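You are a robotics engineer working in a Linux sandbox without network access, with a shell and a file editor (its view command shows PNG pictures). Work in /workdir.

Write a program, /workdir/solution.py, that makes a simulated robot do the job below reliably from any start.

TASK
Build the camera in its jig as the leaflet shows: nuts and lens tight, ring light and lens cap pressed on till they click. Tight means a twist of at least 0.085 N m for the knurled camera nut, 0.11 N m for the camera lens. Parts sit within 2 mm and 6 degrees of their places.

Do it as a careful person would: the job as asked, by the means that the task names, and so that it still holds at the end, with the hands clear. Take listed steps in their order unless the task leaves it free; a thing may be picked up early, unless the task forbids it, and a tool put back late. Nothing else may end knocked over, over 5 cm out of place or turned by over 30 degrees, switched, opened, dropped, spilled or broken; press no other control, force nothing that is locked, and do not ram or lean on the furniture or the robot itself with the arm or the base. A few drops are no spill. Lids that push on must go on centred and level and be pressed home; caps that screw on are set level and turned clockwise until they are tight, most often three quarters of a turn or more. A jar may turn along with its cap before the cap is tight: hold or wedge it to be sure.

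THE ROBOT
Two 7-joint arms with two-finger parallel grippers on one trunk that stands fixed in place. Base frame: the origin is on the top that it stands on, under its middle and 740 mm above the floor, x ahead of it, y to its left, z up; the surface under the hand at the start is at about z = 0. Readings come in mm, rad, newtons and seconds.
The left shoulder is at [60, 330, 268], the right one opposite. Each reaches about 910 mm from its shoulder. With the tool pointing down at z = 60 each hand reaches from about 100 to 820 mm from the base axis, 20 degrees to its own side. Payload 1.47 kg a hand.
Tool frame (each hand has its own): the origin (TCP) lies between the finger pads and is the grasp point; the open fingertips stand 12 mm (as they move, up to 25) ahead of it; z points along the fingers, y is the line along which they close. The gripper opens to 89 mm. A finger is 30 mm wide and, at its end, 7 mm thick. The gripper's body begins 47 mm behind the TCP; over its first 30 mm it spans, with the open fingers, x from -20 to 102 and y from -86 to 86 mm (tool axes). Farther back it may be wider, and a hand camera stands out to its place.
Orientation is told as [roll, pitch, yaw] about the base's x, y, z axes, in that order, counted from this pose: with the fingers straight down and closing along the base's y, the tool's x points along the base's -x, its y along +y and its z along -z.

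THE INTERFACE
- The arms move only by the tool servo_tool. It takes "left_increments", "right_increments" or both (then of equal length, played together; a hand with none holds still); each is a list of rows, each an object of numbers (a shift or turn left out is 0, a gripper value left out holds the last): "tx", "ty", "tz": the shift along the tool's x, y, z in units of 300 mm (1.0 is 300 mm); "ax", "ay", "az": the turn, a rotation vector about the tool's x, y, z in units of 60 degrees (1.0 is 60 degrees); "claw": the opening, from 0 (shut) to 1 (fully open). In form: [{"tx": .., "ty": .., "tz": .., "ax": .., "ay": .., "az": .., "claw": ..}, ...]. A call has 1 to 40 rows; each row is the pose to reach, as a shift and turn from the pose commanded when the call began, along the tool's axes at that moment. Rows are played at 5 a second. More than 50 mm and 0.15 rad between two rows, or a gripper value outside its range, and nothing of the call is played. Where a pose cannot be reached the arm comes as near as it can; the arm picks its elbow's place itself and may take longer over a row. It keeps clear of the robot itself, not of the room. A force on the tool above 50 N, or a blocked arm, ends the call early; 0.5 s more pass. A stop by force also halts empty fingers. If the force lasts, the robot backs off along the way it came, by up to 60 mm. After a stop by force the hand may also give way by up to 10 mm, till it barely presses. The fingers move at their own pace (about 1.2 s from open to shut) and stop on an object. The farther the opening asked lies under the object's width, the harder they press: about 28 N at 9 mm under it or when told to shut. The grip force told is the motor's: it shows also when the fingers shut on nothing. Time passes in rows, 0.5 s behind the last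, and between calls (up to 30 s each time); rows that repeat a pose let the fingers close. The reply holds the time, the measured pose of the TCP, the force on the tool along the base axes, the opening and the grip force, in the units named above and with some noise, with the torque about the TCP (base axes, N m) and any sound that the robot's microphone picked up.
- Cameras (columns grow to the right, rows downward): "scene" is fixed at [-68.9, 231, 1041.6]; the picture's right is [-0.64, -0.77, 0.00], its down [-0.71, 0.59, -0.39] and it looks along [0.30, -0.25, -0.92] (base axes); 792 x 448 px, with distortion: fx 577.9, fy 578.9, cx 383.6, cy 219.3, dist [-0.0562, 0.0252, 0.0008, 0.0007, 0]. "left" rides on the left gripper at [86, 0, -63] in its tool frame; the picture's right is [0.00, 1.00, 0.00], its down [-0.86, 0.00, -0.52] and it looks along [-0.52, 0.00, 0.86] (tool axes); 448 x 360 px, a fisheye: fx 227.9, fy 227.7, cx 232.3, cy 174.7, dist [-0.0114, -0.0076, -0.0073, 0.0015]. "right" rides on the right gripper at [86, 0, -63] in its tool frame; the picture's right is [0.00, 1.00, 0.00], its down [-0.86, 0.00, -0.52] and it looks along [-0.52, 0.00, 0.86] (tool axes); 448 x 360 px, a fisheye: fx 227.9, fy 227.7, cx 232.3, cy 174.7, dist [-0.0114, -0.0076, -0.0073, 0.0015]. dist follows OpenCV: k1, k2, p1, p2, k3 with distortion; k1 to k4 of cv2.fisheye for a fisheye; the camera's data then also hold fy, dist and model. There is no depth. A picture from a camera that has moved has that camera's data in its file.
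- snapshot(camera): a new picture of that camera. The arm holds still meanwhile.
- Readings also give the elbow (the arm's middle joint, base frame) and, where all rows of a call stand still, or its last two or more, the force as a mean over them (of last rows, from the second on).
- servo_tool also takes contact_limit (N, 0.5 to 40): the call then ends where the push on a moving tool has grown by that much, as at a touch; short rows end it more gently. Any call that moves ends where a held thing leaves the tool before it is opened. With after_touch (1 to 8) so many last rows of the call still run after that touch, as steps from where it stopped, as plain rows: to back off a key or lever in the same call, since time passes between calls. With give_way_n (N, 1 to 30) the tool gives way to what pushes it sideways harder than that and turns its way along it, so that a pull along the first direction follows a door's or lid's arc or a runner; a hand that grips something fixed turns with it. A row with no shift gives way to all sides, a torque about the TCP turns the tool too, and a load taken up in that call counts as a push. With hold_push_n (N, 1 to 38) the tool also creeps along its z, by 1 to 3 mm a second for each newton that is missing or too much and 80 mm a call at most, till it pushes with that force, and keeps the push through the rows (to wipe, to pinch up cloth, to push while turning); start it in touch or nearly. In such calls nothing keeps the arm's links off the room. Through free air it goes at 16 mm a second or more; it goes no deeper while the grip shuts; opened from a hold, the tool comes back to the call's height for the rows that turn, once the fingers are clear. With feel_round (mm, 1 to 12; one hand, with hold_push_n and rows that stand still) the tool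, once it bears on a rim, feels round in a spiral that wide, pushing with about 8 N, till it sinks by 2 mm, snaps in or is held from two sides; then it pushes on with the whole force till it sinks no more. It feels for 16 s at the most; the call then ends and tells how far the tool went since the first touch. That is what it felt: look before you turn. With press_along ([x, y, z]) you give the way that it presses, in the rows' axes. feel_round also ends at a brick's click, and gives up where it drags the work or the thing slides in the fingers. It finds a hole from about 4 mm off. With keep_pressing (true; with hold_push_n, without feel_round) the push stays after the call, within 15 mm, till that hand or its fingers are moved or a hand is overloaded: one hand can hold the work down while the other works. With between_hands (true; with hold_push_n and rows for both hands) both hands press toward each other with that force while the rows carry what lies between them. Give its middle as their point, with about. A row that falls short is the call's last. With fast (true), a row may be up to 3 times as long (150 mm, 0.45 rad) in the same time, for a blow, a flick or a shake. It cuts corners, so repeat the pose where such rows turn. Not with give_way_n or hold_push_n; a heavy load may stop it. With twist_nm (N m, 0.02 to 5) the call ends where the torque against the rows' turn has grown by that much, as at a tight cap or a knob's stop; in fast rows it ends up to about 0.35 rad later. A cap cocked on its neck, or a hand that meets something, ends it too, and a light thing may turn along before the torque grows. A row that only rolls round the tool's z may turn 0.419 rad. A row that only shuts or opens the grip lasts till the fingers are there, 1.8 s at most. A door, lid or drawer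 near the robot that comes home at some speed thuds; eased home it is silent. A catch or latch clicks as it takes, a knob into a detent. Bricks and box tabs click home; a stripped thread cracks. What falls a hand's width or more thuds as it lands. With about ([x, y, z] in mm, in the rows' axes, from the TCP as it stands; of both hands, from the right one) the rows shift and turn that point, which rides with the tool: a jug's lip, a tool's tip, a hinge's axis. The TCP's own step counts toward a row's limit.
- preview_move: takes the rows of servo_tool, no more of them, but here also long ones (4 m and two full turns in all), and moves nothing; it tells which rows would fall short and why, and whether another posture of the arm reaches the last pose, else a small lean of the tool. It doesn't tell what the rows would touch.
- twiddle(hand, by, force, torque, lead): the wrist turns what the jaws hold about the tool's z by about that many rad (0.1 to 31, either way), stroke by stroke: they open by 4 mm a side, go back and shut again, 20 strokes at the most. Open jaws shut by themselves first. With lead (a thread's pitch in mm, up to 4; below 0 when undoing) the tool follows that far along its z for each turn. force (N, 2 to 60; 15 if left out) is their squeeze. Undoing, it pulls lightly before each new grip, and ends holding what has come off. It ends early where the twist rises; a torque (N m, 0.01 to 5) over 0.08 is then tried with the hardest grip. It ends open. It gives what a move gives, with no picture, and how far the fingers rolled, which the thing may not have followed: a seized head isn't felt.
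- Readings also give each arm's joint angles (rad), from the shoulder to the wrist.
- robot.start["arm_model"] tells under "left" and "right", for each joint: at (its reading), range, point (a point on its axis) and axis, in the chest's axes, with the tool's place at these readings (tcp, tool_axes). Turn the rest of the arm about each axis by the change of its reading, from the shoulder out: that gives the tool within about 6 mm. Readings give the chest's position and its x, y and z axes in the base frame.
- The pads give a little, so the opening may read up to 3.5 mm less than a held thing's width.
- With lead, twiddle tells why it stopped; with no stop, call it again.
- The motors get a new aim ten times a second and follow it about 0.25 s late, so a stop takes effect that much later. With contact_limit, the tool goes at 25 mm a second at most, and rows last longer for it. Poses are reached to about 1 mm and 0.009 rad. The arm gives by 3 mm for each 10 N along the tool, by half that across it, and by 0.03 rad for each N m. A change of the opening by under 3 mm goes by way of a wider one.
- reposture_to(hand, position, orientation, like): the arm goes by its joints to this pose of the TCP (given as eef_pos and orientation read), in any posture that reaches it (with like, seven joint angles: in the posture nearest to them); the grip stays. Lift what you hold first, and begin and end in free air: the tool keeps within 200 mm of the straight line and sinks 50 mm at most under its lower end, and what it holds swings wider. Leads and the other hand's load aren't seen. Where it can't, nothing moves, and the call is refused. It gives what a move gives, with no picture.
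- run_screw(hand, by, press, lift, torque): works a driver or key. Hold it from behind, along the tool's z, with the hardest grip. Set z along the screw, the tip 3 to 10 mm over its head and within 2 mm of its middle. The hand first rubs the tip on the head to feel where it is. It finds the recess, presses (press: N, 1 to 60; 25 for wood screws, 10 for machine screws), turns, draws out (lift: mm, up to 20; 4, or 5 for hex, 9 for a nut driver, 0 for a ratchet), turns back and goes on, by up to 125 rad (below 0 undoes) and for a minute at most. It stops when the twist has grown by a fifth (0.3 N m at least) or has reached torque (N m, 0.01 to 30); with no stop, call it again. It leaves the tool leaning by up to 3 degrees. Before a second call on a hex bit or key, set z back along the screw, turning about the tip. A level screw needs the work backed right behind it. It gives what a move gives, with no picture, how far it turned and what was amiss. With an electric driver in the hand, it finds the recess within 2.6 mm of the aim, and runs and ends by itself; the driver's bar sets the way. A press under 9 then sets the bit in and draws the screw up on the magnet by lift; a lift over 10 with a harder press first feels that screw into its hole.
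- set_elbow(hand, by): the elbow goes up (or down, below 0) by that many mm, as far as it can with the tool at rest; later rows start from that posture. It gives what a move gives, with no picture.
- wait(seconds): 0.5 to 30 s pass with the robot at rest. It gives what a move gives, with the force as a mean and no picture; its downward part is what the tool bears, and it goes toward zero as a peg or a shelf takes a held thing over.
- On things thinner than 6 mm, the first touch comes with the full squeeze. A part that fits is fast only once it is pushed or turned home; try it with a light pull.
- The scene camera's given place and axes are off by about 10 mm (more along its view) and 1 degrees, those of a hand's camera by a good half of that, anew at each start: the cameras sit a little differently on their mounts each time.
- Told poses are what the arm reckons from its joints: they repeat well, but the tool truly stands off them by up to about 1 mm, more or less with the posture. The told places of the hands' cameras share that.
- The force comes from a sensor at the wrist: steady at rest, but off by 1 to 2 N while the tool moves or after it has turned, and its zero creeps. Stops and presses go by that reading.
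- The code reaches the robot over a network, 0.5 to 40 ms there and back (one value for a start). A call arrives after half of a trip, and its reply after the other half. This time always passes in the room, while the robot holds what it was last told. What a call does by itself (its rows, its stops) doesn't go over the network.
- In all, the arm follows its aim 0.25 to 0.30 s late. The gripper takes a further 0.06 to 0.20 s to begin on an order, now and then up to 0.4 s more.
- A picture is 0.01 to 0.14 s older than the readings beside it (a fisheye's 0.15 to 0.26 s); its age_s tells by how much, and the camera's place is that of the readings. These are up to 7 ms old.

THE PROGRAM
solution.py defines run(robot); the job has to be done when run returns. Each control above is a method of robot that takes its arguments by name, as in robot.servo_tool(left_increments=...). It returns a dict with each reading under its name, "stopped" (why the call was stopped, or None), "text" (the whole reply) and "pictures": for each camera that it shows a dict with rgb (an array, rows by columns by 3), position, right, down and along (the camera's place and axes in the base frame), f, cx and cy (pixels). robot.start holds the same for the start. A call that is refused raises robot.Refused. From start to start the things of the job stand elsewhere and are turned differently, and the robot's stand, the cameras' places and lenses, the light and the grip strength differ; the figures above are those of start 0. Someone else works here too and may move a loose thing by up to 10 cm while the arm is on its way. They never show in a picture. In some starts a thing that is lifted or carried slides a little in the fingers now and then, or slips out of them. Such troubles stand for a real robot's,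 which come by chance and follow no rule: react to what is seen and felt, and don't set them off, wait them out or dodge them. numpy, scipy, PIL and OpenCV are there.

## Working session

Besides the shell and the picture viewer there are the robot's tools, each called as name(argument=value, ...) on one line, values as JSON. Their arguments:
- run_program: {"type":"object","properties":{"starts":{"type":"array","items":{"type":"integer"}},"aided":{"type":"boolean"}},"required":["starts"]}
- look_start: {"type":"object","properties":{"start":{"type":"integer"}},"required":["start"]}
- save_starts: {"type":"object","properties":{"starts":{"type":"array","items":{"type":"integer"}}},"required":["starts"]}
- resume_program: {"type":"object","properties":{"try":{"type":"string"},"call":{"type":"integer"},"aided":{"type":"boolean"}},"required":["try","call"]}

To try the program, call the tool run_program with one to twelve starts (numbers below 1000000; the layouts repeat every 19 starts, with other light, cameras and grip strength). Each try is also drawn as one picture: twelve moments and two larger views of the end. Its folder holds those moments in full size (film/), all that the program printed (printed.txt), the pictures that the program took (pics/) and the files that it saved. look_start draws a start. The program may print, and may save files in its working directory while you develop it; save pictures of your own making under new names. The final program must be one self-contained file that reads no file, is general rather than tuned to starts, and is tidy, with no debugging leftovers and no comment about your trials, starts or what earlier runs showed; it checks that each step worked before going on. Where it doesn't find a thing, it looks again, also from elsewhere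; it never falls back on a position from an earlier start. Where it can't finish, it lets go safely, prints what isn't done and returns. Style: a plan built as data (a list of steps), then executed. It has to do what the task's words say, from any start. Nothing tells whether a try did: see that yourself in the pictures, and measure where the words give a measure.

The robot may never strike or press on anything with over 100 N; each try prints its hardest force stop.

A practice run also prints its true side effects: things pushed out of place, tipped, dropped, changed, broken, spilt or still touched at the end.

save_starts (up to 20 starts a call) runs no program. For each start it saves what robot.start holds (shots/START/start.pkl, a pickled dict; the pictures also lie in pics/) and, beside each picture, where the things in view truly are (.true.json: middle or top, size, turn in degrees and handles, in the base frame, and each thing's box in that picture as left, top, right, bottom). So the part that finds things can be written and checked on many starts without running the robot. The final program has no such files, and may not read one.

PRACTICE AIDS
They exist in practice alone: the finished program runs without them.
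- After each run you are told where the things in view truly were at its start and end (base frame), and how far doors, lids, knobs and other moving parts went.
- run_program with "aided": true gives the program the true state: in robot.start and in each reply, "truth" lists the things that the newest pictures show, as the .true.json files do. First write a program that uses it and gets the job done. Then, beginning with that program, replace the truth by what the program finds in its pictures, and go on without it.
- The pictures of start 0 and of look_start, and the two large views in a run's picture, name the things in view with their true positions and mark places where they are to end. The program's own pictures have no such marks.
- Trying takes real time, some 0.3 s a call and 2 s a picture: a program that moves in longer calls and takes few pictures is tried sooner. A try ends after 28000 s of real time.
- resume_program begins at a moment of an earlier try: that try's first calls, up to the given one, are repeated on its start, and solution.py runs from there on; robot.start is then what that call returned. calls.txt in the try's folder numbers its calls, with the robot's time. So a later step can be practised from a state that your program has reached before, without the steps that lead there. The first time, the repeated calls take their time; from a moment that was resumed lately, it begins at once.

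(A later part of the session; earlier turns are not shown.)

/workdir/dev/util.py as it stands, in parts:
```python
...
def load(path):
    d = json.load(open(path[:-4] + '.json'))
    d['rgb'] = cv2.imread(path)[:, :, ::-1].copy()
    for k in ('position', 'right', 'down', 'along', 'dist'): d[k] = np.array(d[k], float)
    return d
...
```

View /workdir/pics/a.png

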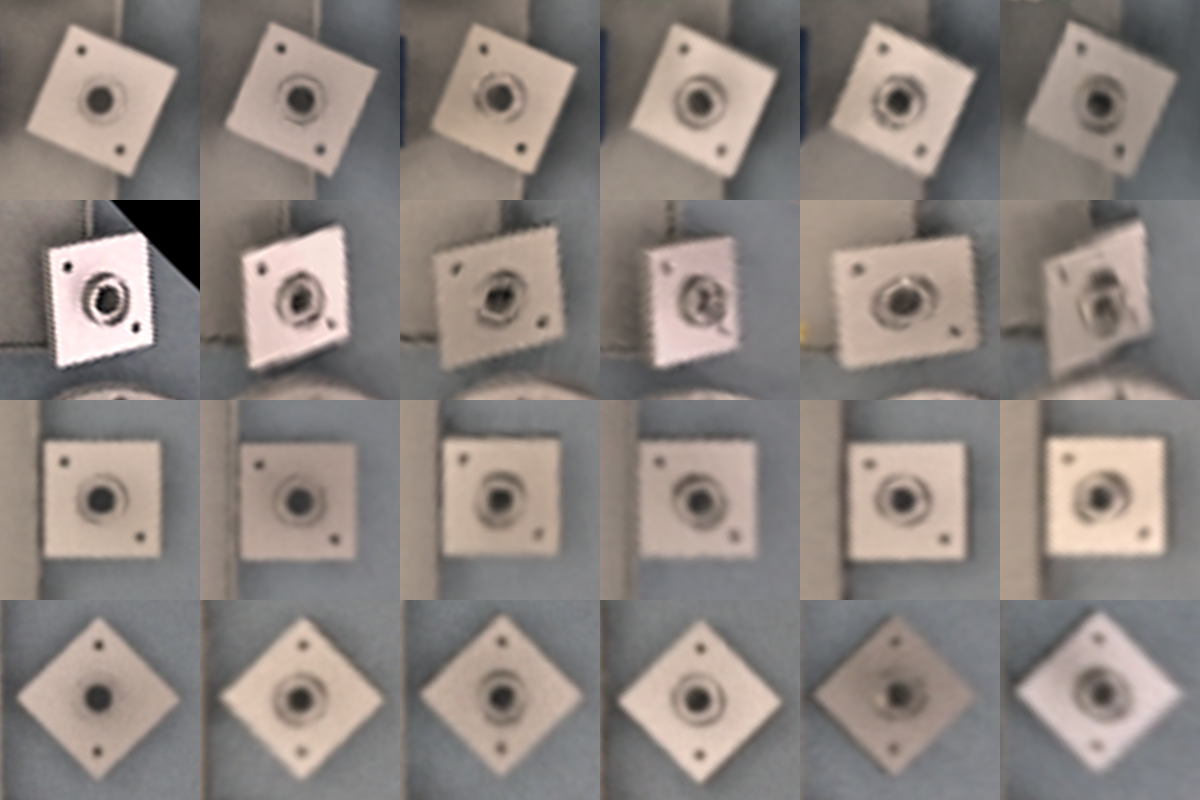

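```bash
cd /workdir/dev; cat exp5.py exp7.py; grep -h "in hand change\|placed vs" ../runs/0{08,09,10,11,12,13,17,18,20}_start0/printed.txt | cut -c1-90 | head -50; grep -h "rolled" ../runs/01[3-9]_start0/printed.txt | cut -c1-330 | head -14
```

```text
def yaws(link):
    T = link.readings['truth']
    return [t['yaw'] for t in T if t['name'] in (NUT.name, 'camera back')]
def run(robot):
    link, L, R = resumed(robot)
    h = R
    g = upright((336.0, 99.9, 68 - 1.1 + 9 + 25), 2.4)
    travel(h, shift(z=20) @ g, 140); h.set_gap(22); h.move(g, 10); h.settle(g); say(h, 'open'); print(yaws(link))
    for by, tq in [(-6, 0.3)] + [(3, t) for t in (0.03, 0.03, 0.05, 0.07, 0.09, 0.11, 0.13, 0.13, 0.15, 0.15, 0.15, 0.12)]:
        t0 = time.time()
        rep = link.call('twiddle', hand=h.side, by=by, force=30, torque=tq, lead=0.7 * np.sign(by)); h.aim = h.pose
        print('%.2f' % tq, yaws(link), link.readings['t'], round(time.time() - t0), h.pose[:3, 3], extra(rep))
        g2 = upright(g[:3, 3], heading(h.pose @ DOWN)); h.set_gap(22); h.move(g2); h.settle(g2, .4)
def run(robot):
    link, L, R = resumed(robot)
    try:
        h = R
        b = math.atan2(150, 64)
        pose = frame((125.0, -179.4, -0.9)) @ spin(b + math.pi)
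        g = pose @ shift(z=32) @ DOWN @ spin(-0.35, Y)
        print(g[:3, 2], g[:3, 0])
        travel(h, g @ shift(z=-50)); h.set_gap(50); h.move(g, 10); h.settle(g, .4); held = inv(h.pose) @ pose; h.set_gap(0); say(h, 'gripped')
        h.move(shift(z=40) @ h.aim, 15)
        spot = frame((265, -10, 1.5)) @ spin(b + math.pi)
        travel(h, spot @ inv(held), 120); lower(h, 5); say(h, 'down'); h.set_gap(50); h.move(h.aim @ shift(z=-50), 15); h.set_gap(OPEN)
        yaw = min([math.radians(a) for a in (-45, 135)], key=lambda a: abs(h.polar(upright(h.jig[:3, 3], a))[3] - math.pi))
        held = pick(h, LENS, tp(265, -10, 0, 0), math.pi + 1.0, bite=18, back=-30)
        inhand(h, LENS, held)
        seat = h.jig @ shift(0, 0, 68) @ spin(yaw)
        put(h, LENS, held, seat, 83, limit=4); show_truth(link, LENS.name)
        for k in range(6):
            rep = link.call('twiddle', hand=h.side, by=4.0, force=20, torque=0.16, lead=0.8); h.aim = h.pose
            say(h, 'twiddle', rep); show_truth(link, LENS.name)
            if rep['stopped'] or 'twist' in rep['text']: break
        h.move(shift(z=45) @ h.aim, 15); h.set_gap(OPEN); keep('lens', h.look()); h.move(shift(z=0.1) @ h.aim); show_truth(link, LENS.name)
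    finally: dump()
  in hand change [-0.35  0.05 -0.14  0.34 -0.24  0.01] 0.62
  in hand change [-0.32  0.16 -0.1  -0.02 -0.6   0.25] 0.54
  placed vs seat [-0.09 -0.41 -0.23  0.09  0.73 -0.16] 0.42
  in hand change [ 0.43 -0.15 -0.01 -0.14 -0.29 -0.  ] 0.66
  in hand change [ 0.51  0.1  -0.21  0.26 -0.1   0.  ] 0.49
  placed vs seat [ 0.11  0.4  -0.08 -0.22 -0.09 -0.  ] 0.77
  in hand change [0.15 0.12 0.09 0.29 0.39 0.  ] 0.55
  in hand change [ 0.08  0.17  0.19  0.28 -0.12  0.  ] 0.56
  placed vs seat [-0.16 -0.24 -0.21  0.09 -0.19 -0.  ] 0.8
  in hand change [ 0.42 -0.03 -0.06  0.16  0.14  0.23] 0.53
  in hand change [ 0.1   0.   -0.2  -0.91  0.29  0.26] 0.46
  placed vs seat [ 0.31 -0.98 -0.49  0.28  0.06  0.11] 0.53
  in hand change [-0.25 -0.39  0.17  0.3   0.12  0.04] 0.63
  in hand change [-0.22 -1.21 -0.53 -1.61  0.47 -0.14] 0.54
  placed vs seat [ 0.03  0.1   0.78  0.   -0.51 -0.25] 0.83
  in hand change [ 0.28 -0.17 -0.57  0.06  0.3   0.04] 0.92
  in hand change [ 0.43 -0.33 -0.38 -0.16  0.23  0.15] 0.74
  placed vs seat [-0.93 -0.17  0.67  0.51  0.76 -0.06] 0.64
  in hand change [ 0.41 -0.2  -0.27 -0.1  -0.07 -0.  ] 0.69
  in hand change [ 0.6  -0.03 -0.27  0.21 -0.56 -0.  ] 0.61
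  in hand change [ 0.   -0.03 -0.43  0.06 -0.17 -0.  ] 0.56
  in hand change [ 0.01 -0.01 -0.45  0.19 -0.36 -0.  ] 0.57
  in hand change [ 0.39 -0.19  0.03  0.39  0.13  0.  ] 0.8
  in hand change [ 0.51 -0.14 -0.11 -0.29  0.42  0.  ] 0.58
  placed vs seat [ 1.44 -0.58  1.56 -0.04 -0.3  -0.  ] 0.9
  in hand change [-0.11 -0.12  0.3   0.09  0.25 -0.  ] 0.76
  in hand change [-0.17 -0.06  0.3   0.1   0.36 -0.  ] 0.75
  placed vs seat [ 0.37  0.44  1.18  0.07 -0.02  0.  ] 0.64
  in hand change [ 0.8  -0.14 -0.76  0.18 -0.64 -0.  ] 0.7
  in hand change [ 0.45 -0.24 -0.44  0.61  1.59 -0.  ] 0.7
  placed vs seat [ 1.23  0.16  1.57  0.22 -1.02 -0.  ] 0.81
[348] twiddle: tcp [373.4  61.9 108.4] tip 83.4 F [ 0.  -0.2 -0.2] M [ 0.03  0.01 -0.01] gap 22.1 0.1 fingers rolled: 12.008 | strokes: 5
[397] twiddle: tcp [373.6  62.1 107. ] tip 82.0 F [-0.1 -0.2 -0.1] M [ 0.03  0.02 -0.03] gap 22.1 0.0 fingers rolled: 12.008 | strokes: 5
[463] twiddle: tcp [374.2  62.  104.8] tip 79.8 F [-0.1 -0.2 -0.2] M [0.03 0.01 0.  ] gap 22.1 0.0 fingers rolled: 12.008 | strokes: 8
[498] twiddle: tcp [374.1  61.6 105.2] tip 80.2 F [-0.1 -0.3 -0.4] M [ 0.04  0.01 -0.01] gap 21.6 0.0 fingers rolled: 5.812 | strokes: 5 | stopped: the twist at the wrist rose to the torque asked for
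[581] twiddle: tcp [335.8 100.3 107.9] tip 82.9 F [-0.1  0.   0.2] M [-0.01  0.01 -0.01] gap 22.1 0.2 fingers rolled: 12.008 | strokes: 5
[630] twiddle: tcp [335.6 100.1 106.9] tip 81.9 F [ 0.1 -0.4  0.3] M [ 0.04  0.04 -0.01] gap 22.1 0.0 fingers rolled: 12.008 | strokes: 5
[679] twiddle: tcp [335.4  99.7 104.9] tip 79.9 F [-0.1 -0.1  0.2] M [ 0.02  0.01 -0.01] gap 22.1 0.1 fingers rolled: 12.008 | strokes: 5
[713] twiddle: tcp [336.   99.6 104. ] tip 79.0 F [ 0.3 -0.1 -0.1] M [ 0.    0.06 -0.01] gap 21.6 0.0 fingers rolled: 5.114 | strokes: 5 | stopped: the twist at the wrist rose to the torque asked for
[738] twiddle 0.12: tcp [335.2 100.5  99.7] tip 74.7 F [-0.3 -0.1  0.1] M [ 0.   -0.02 -0.02] gap 22.1 0.1 fingers rolled: 0.035 | strokes: 2 | stopped: the twist at the wrist rose to the torque asked for
[752] twiddle 0.14: tcp [335.8 100.2 100.7] tip 75.7 F [-0.1  0.   0. ] M [-0.02  0.    0.  ] gap 22.1 0.1 fingers rolled: 0.192 | strokes: 2 | stopped: the twist at the wrist rose to the torque asked for
[786] twiddle 0.16: tcp [335.4 100.9 100. ] tip 75.0 F [0.  0.2 0.1] M [-0.04  0.01 -0.01] gap 22.1 0.1 fingers rolled: 3.002 | strokes: 4
[820] twiddle 0.20: tcp [336.1  99.9 100.4] tip 75.4 F [-0.1  0.   0.2] M [-0.03 -0.01 -0.01] gap 22.1 0.0 fingers rolled: 3.002 | strokes: 3
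[845] twiddle 0.25: tcp [335.9  99.7 100.1] tip 75.1 F [-0.1  0.1  0.2] M [-0.03  0.01  0.  ] gap 22.1 0.1 fingers rolled: 3.002 | strokes: 3
[870] twiddle 0.40: tcp [336.3  99.7 100.3] tip 75.3 F [ 0.  -0.1  0.2] M [-0.02  0.03  0.  ] gap 21.6 0.0 fingers rolled: 3.002 | strokes: 3
```

```bash
cd /workdir/dev; cat exp4.py | tail -32; grep -h "in hand change\|^[a-z].* at \|placed vs\|lowered\|part vs" ../runs/0{08,12,13,17,18,19,20}_start0/printed.txt | cut -c1-150 | head -80
```

```text
def brief(rep): return extra(rep)[:500]
def run(robot):
    link, L, R = resumed(robot)
    try:
        h = R
        for xy, at in (((235, 52), STUDS[0]), ((148, 53), STUDS[1])):
            held = pick(h, NUT, tp(*xy, 0, 0), math.pi + 0.9 if xy[0] > 200 else math.pi + 0.3, back=-30)
            inhand(h, NUT, held)
            seat = h.jig @ shift(*at, 68) @ spin(-1.57)
            put(h, NUT, held, seat, 78, limit=3)
            for k in range(4):
                rep = link.call('twiddle', hand=h.side, by=12.0, force=15, torque=0.12, lead=0.7); h.aim = h.pose
                say(h, 'twiddle', rep); print('   yaw', heading(h.pose @ DOWN)); show_truth(link, NUT.name)
                if rep['stopped'] or 'twist' in rep['text']: break
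            h.move(shift(z=35) @ h.aim, 15); h.set_gap(OPEN); keep('nut', h.look()); h.move(shift(z=0.1) @ h.aim); show_truth(link, NUT.name)
    finally: dump()
power board at [417.63 328.95  14.29  -0.01  -0.04   0.11] 0.68 0.91
  in hand change [-0.35  0.05 -0.14  0.34 -0.24  0.01] 0.62
  in hand change [-0.32  0.16 -0.1  -0.02 -0.6   0.25] 0.54
[90] lowered: tcp [355.5  79.6  53.9] tip 31.0 F [-0.1  0.   0.5] M [0.01 0.02 0.  ] gap 48.1 27.0 stopped in row 25 (left hand): the force on the too
  part vs seat [ 0.33 -0.42 -0.45 -0.01 -0.04  0.08]
  placed vs seat [-0.09 -0.41 -0.23  0.09  0.73 -0.16] 0.42
board spacer at [263.1  153.12  -0.05  -0.03   0.02 137.51] 0.92 0.97
  in hand change [ 0.43 -0.15 -0.01 -0.14 -0.29 -0.  ] 0.66
  in hand change [ 0.51  0.1  -0.21  0.26 -0.1   0.  ] 0.49
[132] lowered: tcp [374.2  60.6  71.1] tip 46.2 F [ 0.2 -0.1  0.3] M [0. 0. 0.] gap 11.7 27.6 stopped in row 24 (left hand): the force on the tool cha
  part vs seat [-0.45 -0.1   0.01  0.01  0.14 -0.26]
  placed vs seat [ 0.11  0.4  -0.08 -0.22 -0.09 -0.  ] 0.77
board spacer at [443.74 153.11  -1.24  -0.     0.01  -0.  ] 0.79 0.86
  in hand change [0.15 0.12 0.09 0.29 0.39 0.  ] 0.55
  in hand change [ 0.08  0.17  0.19  0.28 -0.12  0.  ] 0.56
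[165] lowered: tcp [336.6  99.3  69.7] tip 44.8 F [ 0.1 -0.1  0.4] M [0.01 0.   0.  ] gap 11.7 27.3 stopped in row 24 (left hand): the force on the to
  part vs seat [ 0.36  0.03 -0.98  0.05  0.18 -0.14]
  placed vs seat [-0.16 -0.24 -0.21  0.09 -0.19 -0.  ] 0.8
sensor board at [417.23 241.44  14.15   0.01   0.06  -0.17] 0.57 0.72
  in hand change [ 0.42 -0.03 -0.06  0.16  0.14  0.23] 0.53
  in hand change [ 0.1   0.   -0.2  -0.91  0.29  0.26] 0.46
[196] lowered: tcp [355.6  79.   95.9] tip 73.0 F [ 0.   0.  -0.1] M [ 0.02  0.01 -0.01] gap 48.1 27.2 stopped in row 4 (left hand): the force on the 
  part vs seat [ 0.31 -1.02 24.41 -0.1   0.12 -0.2 ]
  placed vs seat [ 0.31 -0.98 -0.49  0.28  0.06  0.11] 0.53
camera shell at [ 199.19  292.42   -1.71    0.01   -0.06 -114.94] 0.64 0.86
  in hand change [-0.25 -0.39  0.17  0.3   0.12  0.04] 0.63
yaw at seat -1.571761089099935
  in hand change [-0.22 -1.21 -0.53 -1.61  0.47 -0.14] 0.54
[239] lowered: tcp [354.7  81.1  65.8] tip 44.6 F [0.  0.4 0.5] M [-0.05 -0.03  0.01] gap 58.0 27.1 stopped in row 30 (right hand): the force on the t
  part vs seat [-0.18 -0.18  0.6  -0.06 -0.13 -0.15]
  placed vs seat [ 0.03  0.1   0.78  0.   -0.51 -0.25] 0.83
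  in hand change [ 0.28 -0.17 -0.57  0.06  0.3   0.04] 0.92
  in hand change [ 0.43 -0.33 -0.38 -0.16  0.23  0.15] 0.74
[280] lowered: tcp [355.4  81.   94.7] tip 69.8 F [-0.1 -0.7  0.8] M [0.07 0.   0.  ] gap 25.2 28.7 stopped in row 12 (right hand): the force on the t
  part vs seat [-0.3  -0.35  2.13 -0.29  0.25  0.18]
  placed vs seat [-0.93 -0.17  0.67  0.51  0.76 -0.06] 0.64
knurled camera nut at [ 234.71   52.55   -0.88   -0.01    0.01 -128.43] 0.76 0.78
  in hand change [ 0.41 -0.2  -0.27 -0.1  -0.07 -0.  ] 0.69
  in hand change [ 0.6  -0.03 -0.27  0.21 -0.56 -0.  ] 0.61
[308] lowered: tcp [373.8  62.3 109.2] tip 84.2 F [-0.2 -0.7  0.2] M [ 0.03 -0.01 -0.01] gap 13.5 27.4 stopped in row 4 (right hand): the force on the
  part vs seat [-0.12 -0.04  8.94 -0.13 -0.12  0.  ]
knurled camera nut at [ 147.68   53.91   -0.49   -0.02   -0.   -162.81] 0.76 0.86
  in hand change [ 0.   -0.03 -0.43  0.06 -0.17 -0.  ] 0.56
  in hand change [ 0.01 -0.01 -0.45  0.19 -0.36 -0.  ] 0.57
[536] lowered: tcp [335.7 100.2 110.1] tip 85.1 F [-0.1 -0.4  0.1] M [ 0.02  0.01 -0.01] gap 14.0 27.9 stopped in row 3 (right hand): the force on the
  part vs seat [ 0.01 -0.19  9.43  0.06 -0.07  0.06]
infrared filter at [ 251.03    8.68   -0.93   -0.01   -0.02 -128.43] 0.84 0.96
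  in hand change [ 0.39 -0.19  0.03  0.39  0.13  0.  ] 0.8
  in hand change [ 0.51 -0.14 -0.11 -0.29  0.42  0.  ] 0.58
[750] lowered: tcp [353.9  81.  103.4] tip 78.4 F [0.2 0.1 0.1] M [-0.04  0.02  0.  ] gap 19.2 28.0 stopped in row 6 (right hand): the force on the to
  part vs seat [ 0.02 -0.37  5.19  0.12 -0.01 -0.03]
  placed vs seat [ 1.44 -0.58  1.56 -0.04 -0.3  -0.  ] 0.9
camera lens at [ 125.01 -179.43   -0.91   -0.01    0.05 -111.25] 0.78 0.76
right hand out of reach, approached as far as the arm can: row 2 (row 2: joint 2, 4 at its end (1 is at the shoulder); short by 4.0 mm and 0.0 rad)
camera lens at [ 265.14   -9.3    -0.35   -0.1    -0.12 -122.7 ] 0.73 0.84
  in hand change [ 0.04 -0.01  0.44  0.3  -1.39 -0.  ] 0.75
  in hand change [-0.03  0.02  0.24 -0.13  0.14  0.  ] 0.61
[816] lowered: tcp [355.2  80.8 112.1] tip 87.6 F [0.1 0.  0.4] M [-0.01 -0.01 -0.01] gap 32.8 27.9 stopped in row 9 (right hand): the force on the to
  part vs seat [-0.23  0.01  3.17 -0.07 -0.11  0.08]
ring light at [ 202.67  -64.3    -1.09   -0.11   -0.06 -122.7 ] 0.96 0.86
  in hand change [-0.11 -0.12  0.3   0.09  0.25 -0.  ] 0.76
  in hand change [-0.17 -0.06  0.3   0.1   0.36 -0.  ] 0.75
[958] lowered: tcp [355.1  80.6 116.9] tip 94.7 F [0.1 0.1 0.7] M [-0.14 -0.01 -0.03] gap 52.8 27.1 heard: snap | stopped in row 17 (right hand): the 
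  part vs seat [ 0.37  0.09  0.92  0.29 -0.04 -0.2 ]
  placed vs seat [ 0.37  0.44  1.18  0.07 -0.02  0.  ] 0.64
lens cap at [ 452.67   66.16   -1.19   -0.     -0.01 -111.25] 0.85 0.9
  in hand change [ 0.8  -0.14 -0.76  0.18 -0.64 -0.  ] 0.7
  in hand change [ 0.45 -0.24 -0.44  0.61  1.59 -0.  ] 0.7
[1007] lowered: tcp [354.7  81.  141.5] tip 116.9 F [ 0.  -0.4 -0.4] M [-0.05 -0.03  0.01] gap 30.7 27.5 stopped in row 5 (right hand): the force on t
  part vs seat [-0.31  0.08  7.23  0.   -0.01 -0.03]
  placed vs seat [ 1.23  0.16  1.57  0.22 -1.02 -0.  ] 0.81
```

```bash
cd /workdir; cut -c1-150 runs/021_start0/printed.txt | head -18; grep -A12 "lowered" runs/020_start0/printed.txt | cut -c1-120 | tail -16; python3 - <<'EOF'
import pickle
s = pickle.load(open('/workdir/shots/0/start.pkl','rb'))
print(s.keys()); import numpy as np; np.set_printoptions(precision=1, suppress=True)
for k,v in s['arm_model']['right'].items(): print(k, np.array(v).round(2).tolist())
EOF
```

```text
[355.2  81.3 137.3] [-1.1 -2.1  6.2] [[111.0, 123.0]] 
[355.3  81.3 137.3] [-0.8 -1.8  6.1] [[111.0, 123.0]] 
[355.3  81.3 137.3] [-0.7 -1.4  7.3] [[111.0, 123.0]] 
[355.5  81.5 137.2] [-1.6 -2.5  9.2] [[111.0, 123.0]] 
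[355.4  81.1 136.3] [-2.  -2.9 10. ] [[110.0, 122.0]] heard: snap
[355.4  81.1 136.3] [-2.  -2.8  9.9] [[110.0, 122.0]] 
[355.6  81.3 136.3] [-3.  -4.3 12. ] [[110.0, 122.0]] 
[355.6  81.2 136.3] [-2.6 -3.9 13.1] [[110.0, 122.0]] 
[355.7  81.2 136.2] [-3.1 -4.5 14.7] [[110.0, 122.0]] 
[355.7  81.3 136.2] [-2.8 -6.3 16.8] [[110.0, 122.0]] 
[355.8  81.4 136.2] [-3.4 -7.3 18.6] [[110.0, 122.0]] 
[355.9  81.4 136.2] [-3.4 -7.1 18.5] [[110.0, 122.0]] 
[355.9  81.5 136.2] [-4.2 -7.9 20.6] [[110.0, 122.0]] 
[356.   81.8 135.7] [-4.6 -8.3 21.5] [[110.0, 122.0]] 
[356.   81.8 135.5] [-5.6 -7.9 22.4] [[110.0, 122.0]] 
[355.7  82.  135. ] [-6.  -8.6 23.2] [[110.0, 122.0]] 
0.8 [-3.6 -4.2 12.3] [[94.0, 106.0]] 
0.8 [-4.1 -5.1 14.2] [[94.0, 106.0]] 
--
[1007] lowered: tcp [354.7  81.  141.5] tip 116.9 F [ 0.  -0.4 -0.4] M [-0.05 -0.03  0.01] gap 30.7 27.5 stopped in row 
  part vs seat [-0.31  0.08  7.23  0.   -0.01 -0.03]
   truth lens cap [355.0, 80.0, 121.0] 58.0 0 [115.0, 127.0]
7.4 [-0.1 -0.4  0.2] [[115.0, 127.0]] 
6.2 [-0.1 -0.3 -0.3] [[114.0, 126.0]] 
6.3 [-0.2 -0.4 -0.4] [[114.0, 126.0]] 
5.3 [-0.1 -0.5 -0.2] [[113.0, 125.0]] 
4.5 [ 0.  -0.4 -0.1] [[112.0, 124.0]] 
4.6 [ 0.  -0.4  0. ] [[112.0, 124.0]] 
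3.2 [ 0.3 -0.2  0.2] [[111.0, 123.0]] 
3.2 [ 0.  -0.4  2.5] [[111.0, 123.0]] 
3.2 [ 0.  -0.3  2.5] [[111.0, 123.0]] 
3.1 [-0.5 -1.1  4.3] [[111.0, 123.0]] 
dict_keys(['stopped', 'text', 't', 'left_eef_pos', 'left_orientation', 'left_force', 'left_wrist_torque', 'left_finger_gap', 'left_grasp_force', 'left_joint angles', 'left_elbow', 'right_eef_pos', 'right_orientation', 'right_force', 'right_wrist_torque', 'right_finger_gap', 'right_grasp_force', 'right_joint angles', 'right_elbow', 'chest position', 'chest axes', 'pictures', 'arm_model'])
at [0.65, -0.21, 0.03, 1.89, 0.0, 1.46, -2.47]
range [[-3.05, 3.05], [-2.02, 2.06], [-3.05, 3.05], [-0.05, 3.16], [-3.05, 3.05], [-1.66, 3.11], [-3.05, 3.05]]
point [[60.0, -330.0, 0.0], [60.0, -330.0, 0.0], [11.9, -366.3, 286.8], [52.1, -334.3, 297.6], [325.4, -117.2, 336.0], [325.4, -117.2, 336.0], [385.2, -70.0, 239.1]]
axis [[0.0, 0.0, 1.0], [-0.6, 0.8, 0.0], [-0.16, -0.12, 0.98], [-0.62, 0.78, -0.01], [0.78, 0.62, -0.11], [-0.62, 0.78, -0.0], [0.0, -0.0, -1.0]]Traceback (most recent call last):
  File "<stdin>", line 4, in <module>
numpy._core._exceptions._UFuncOutputCastingError: Cannot cast ufunc 'multiply' output from dtype('float64') to dtype('bool') with casting rule 'same_kind'
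```

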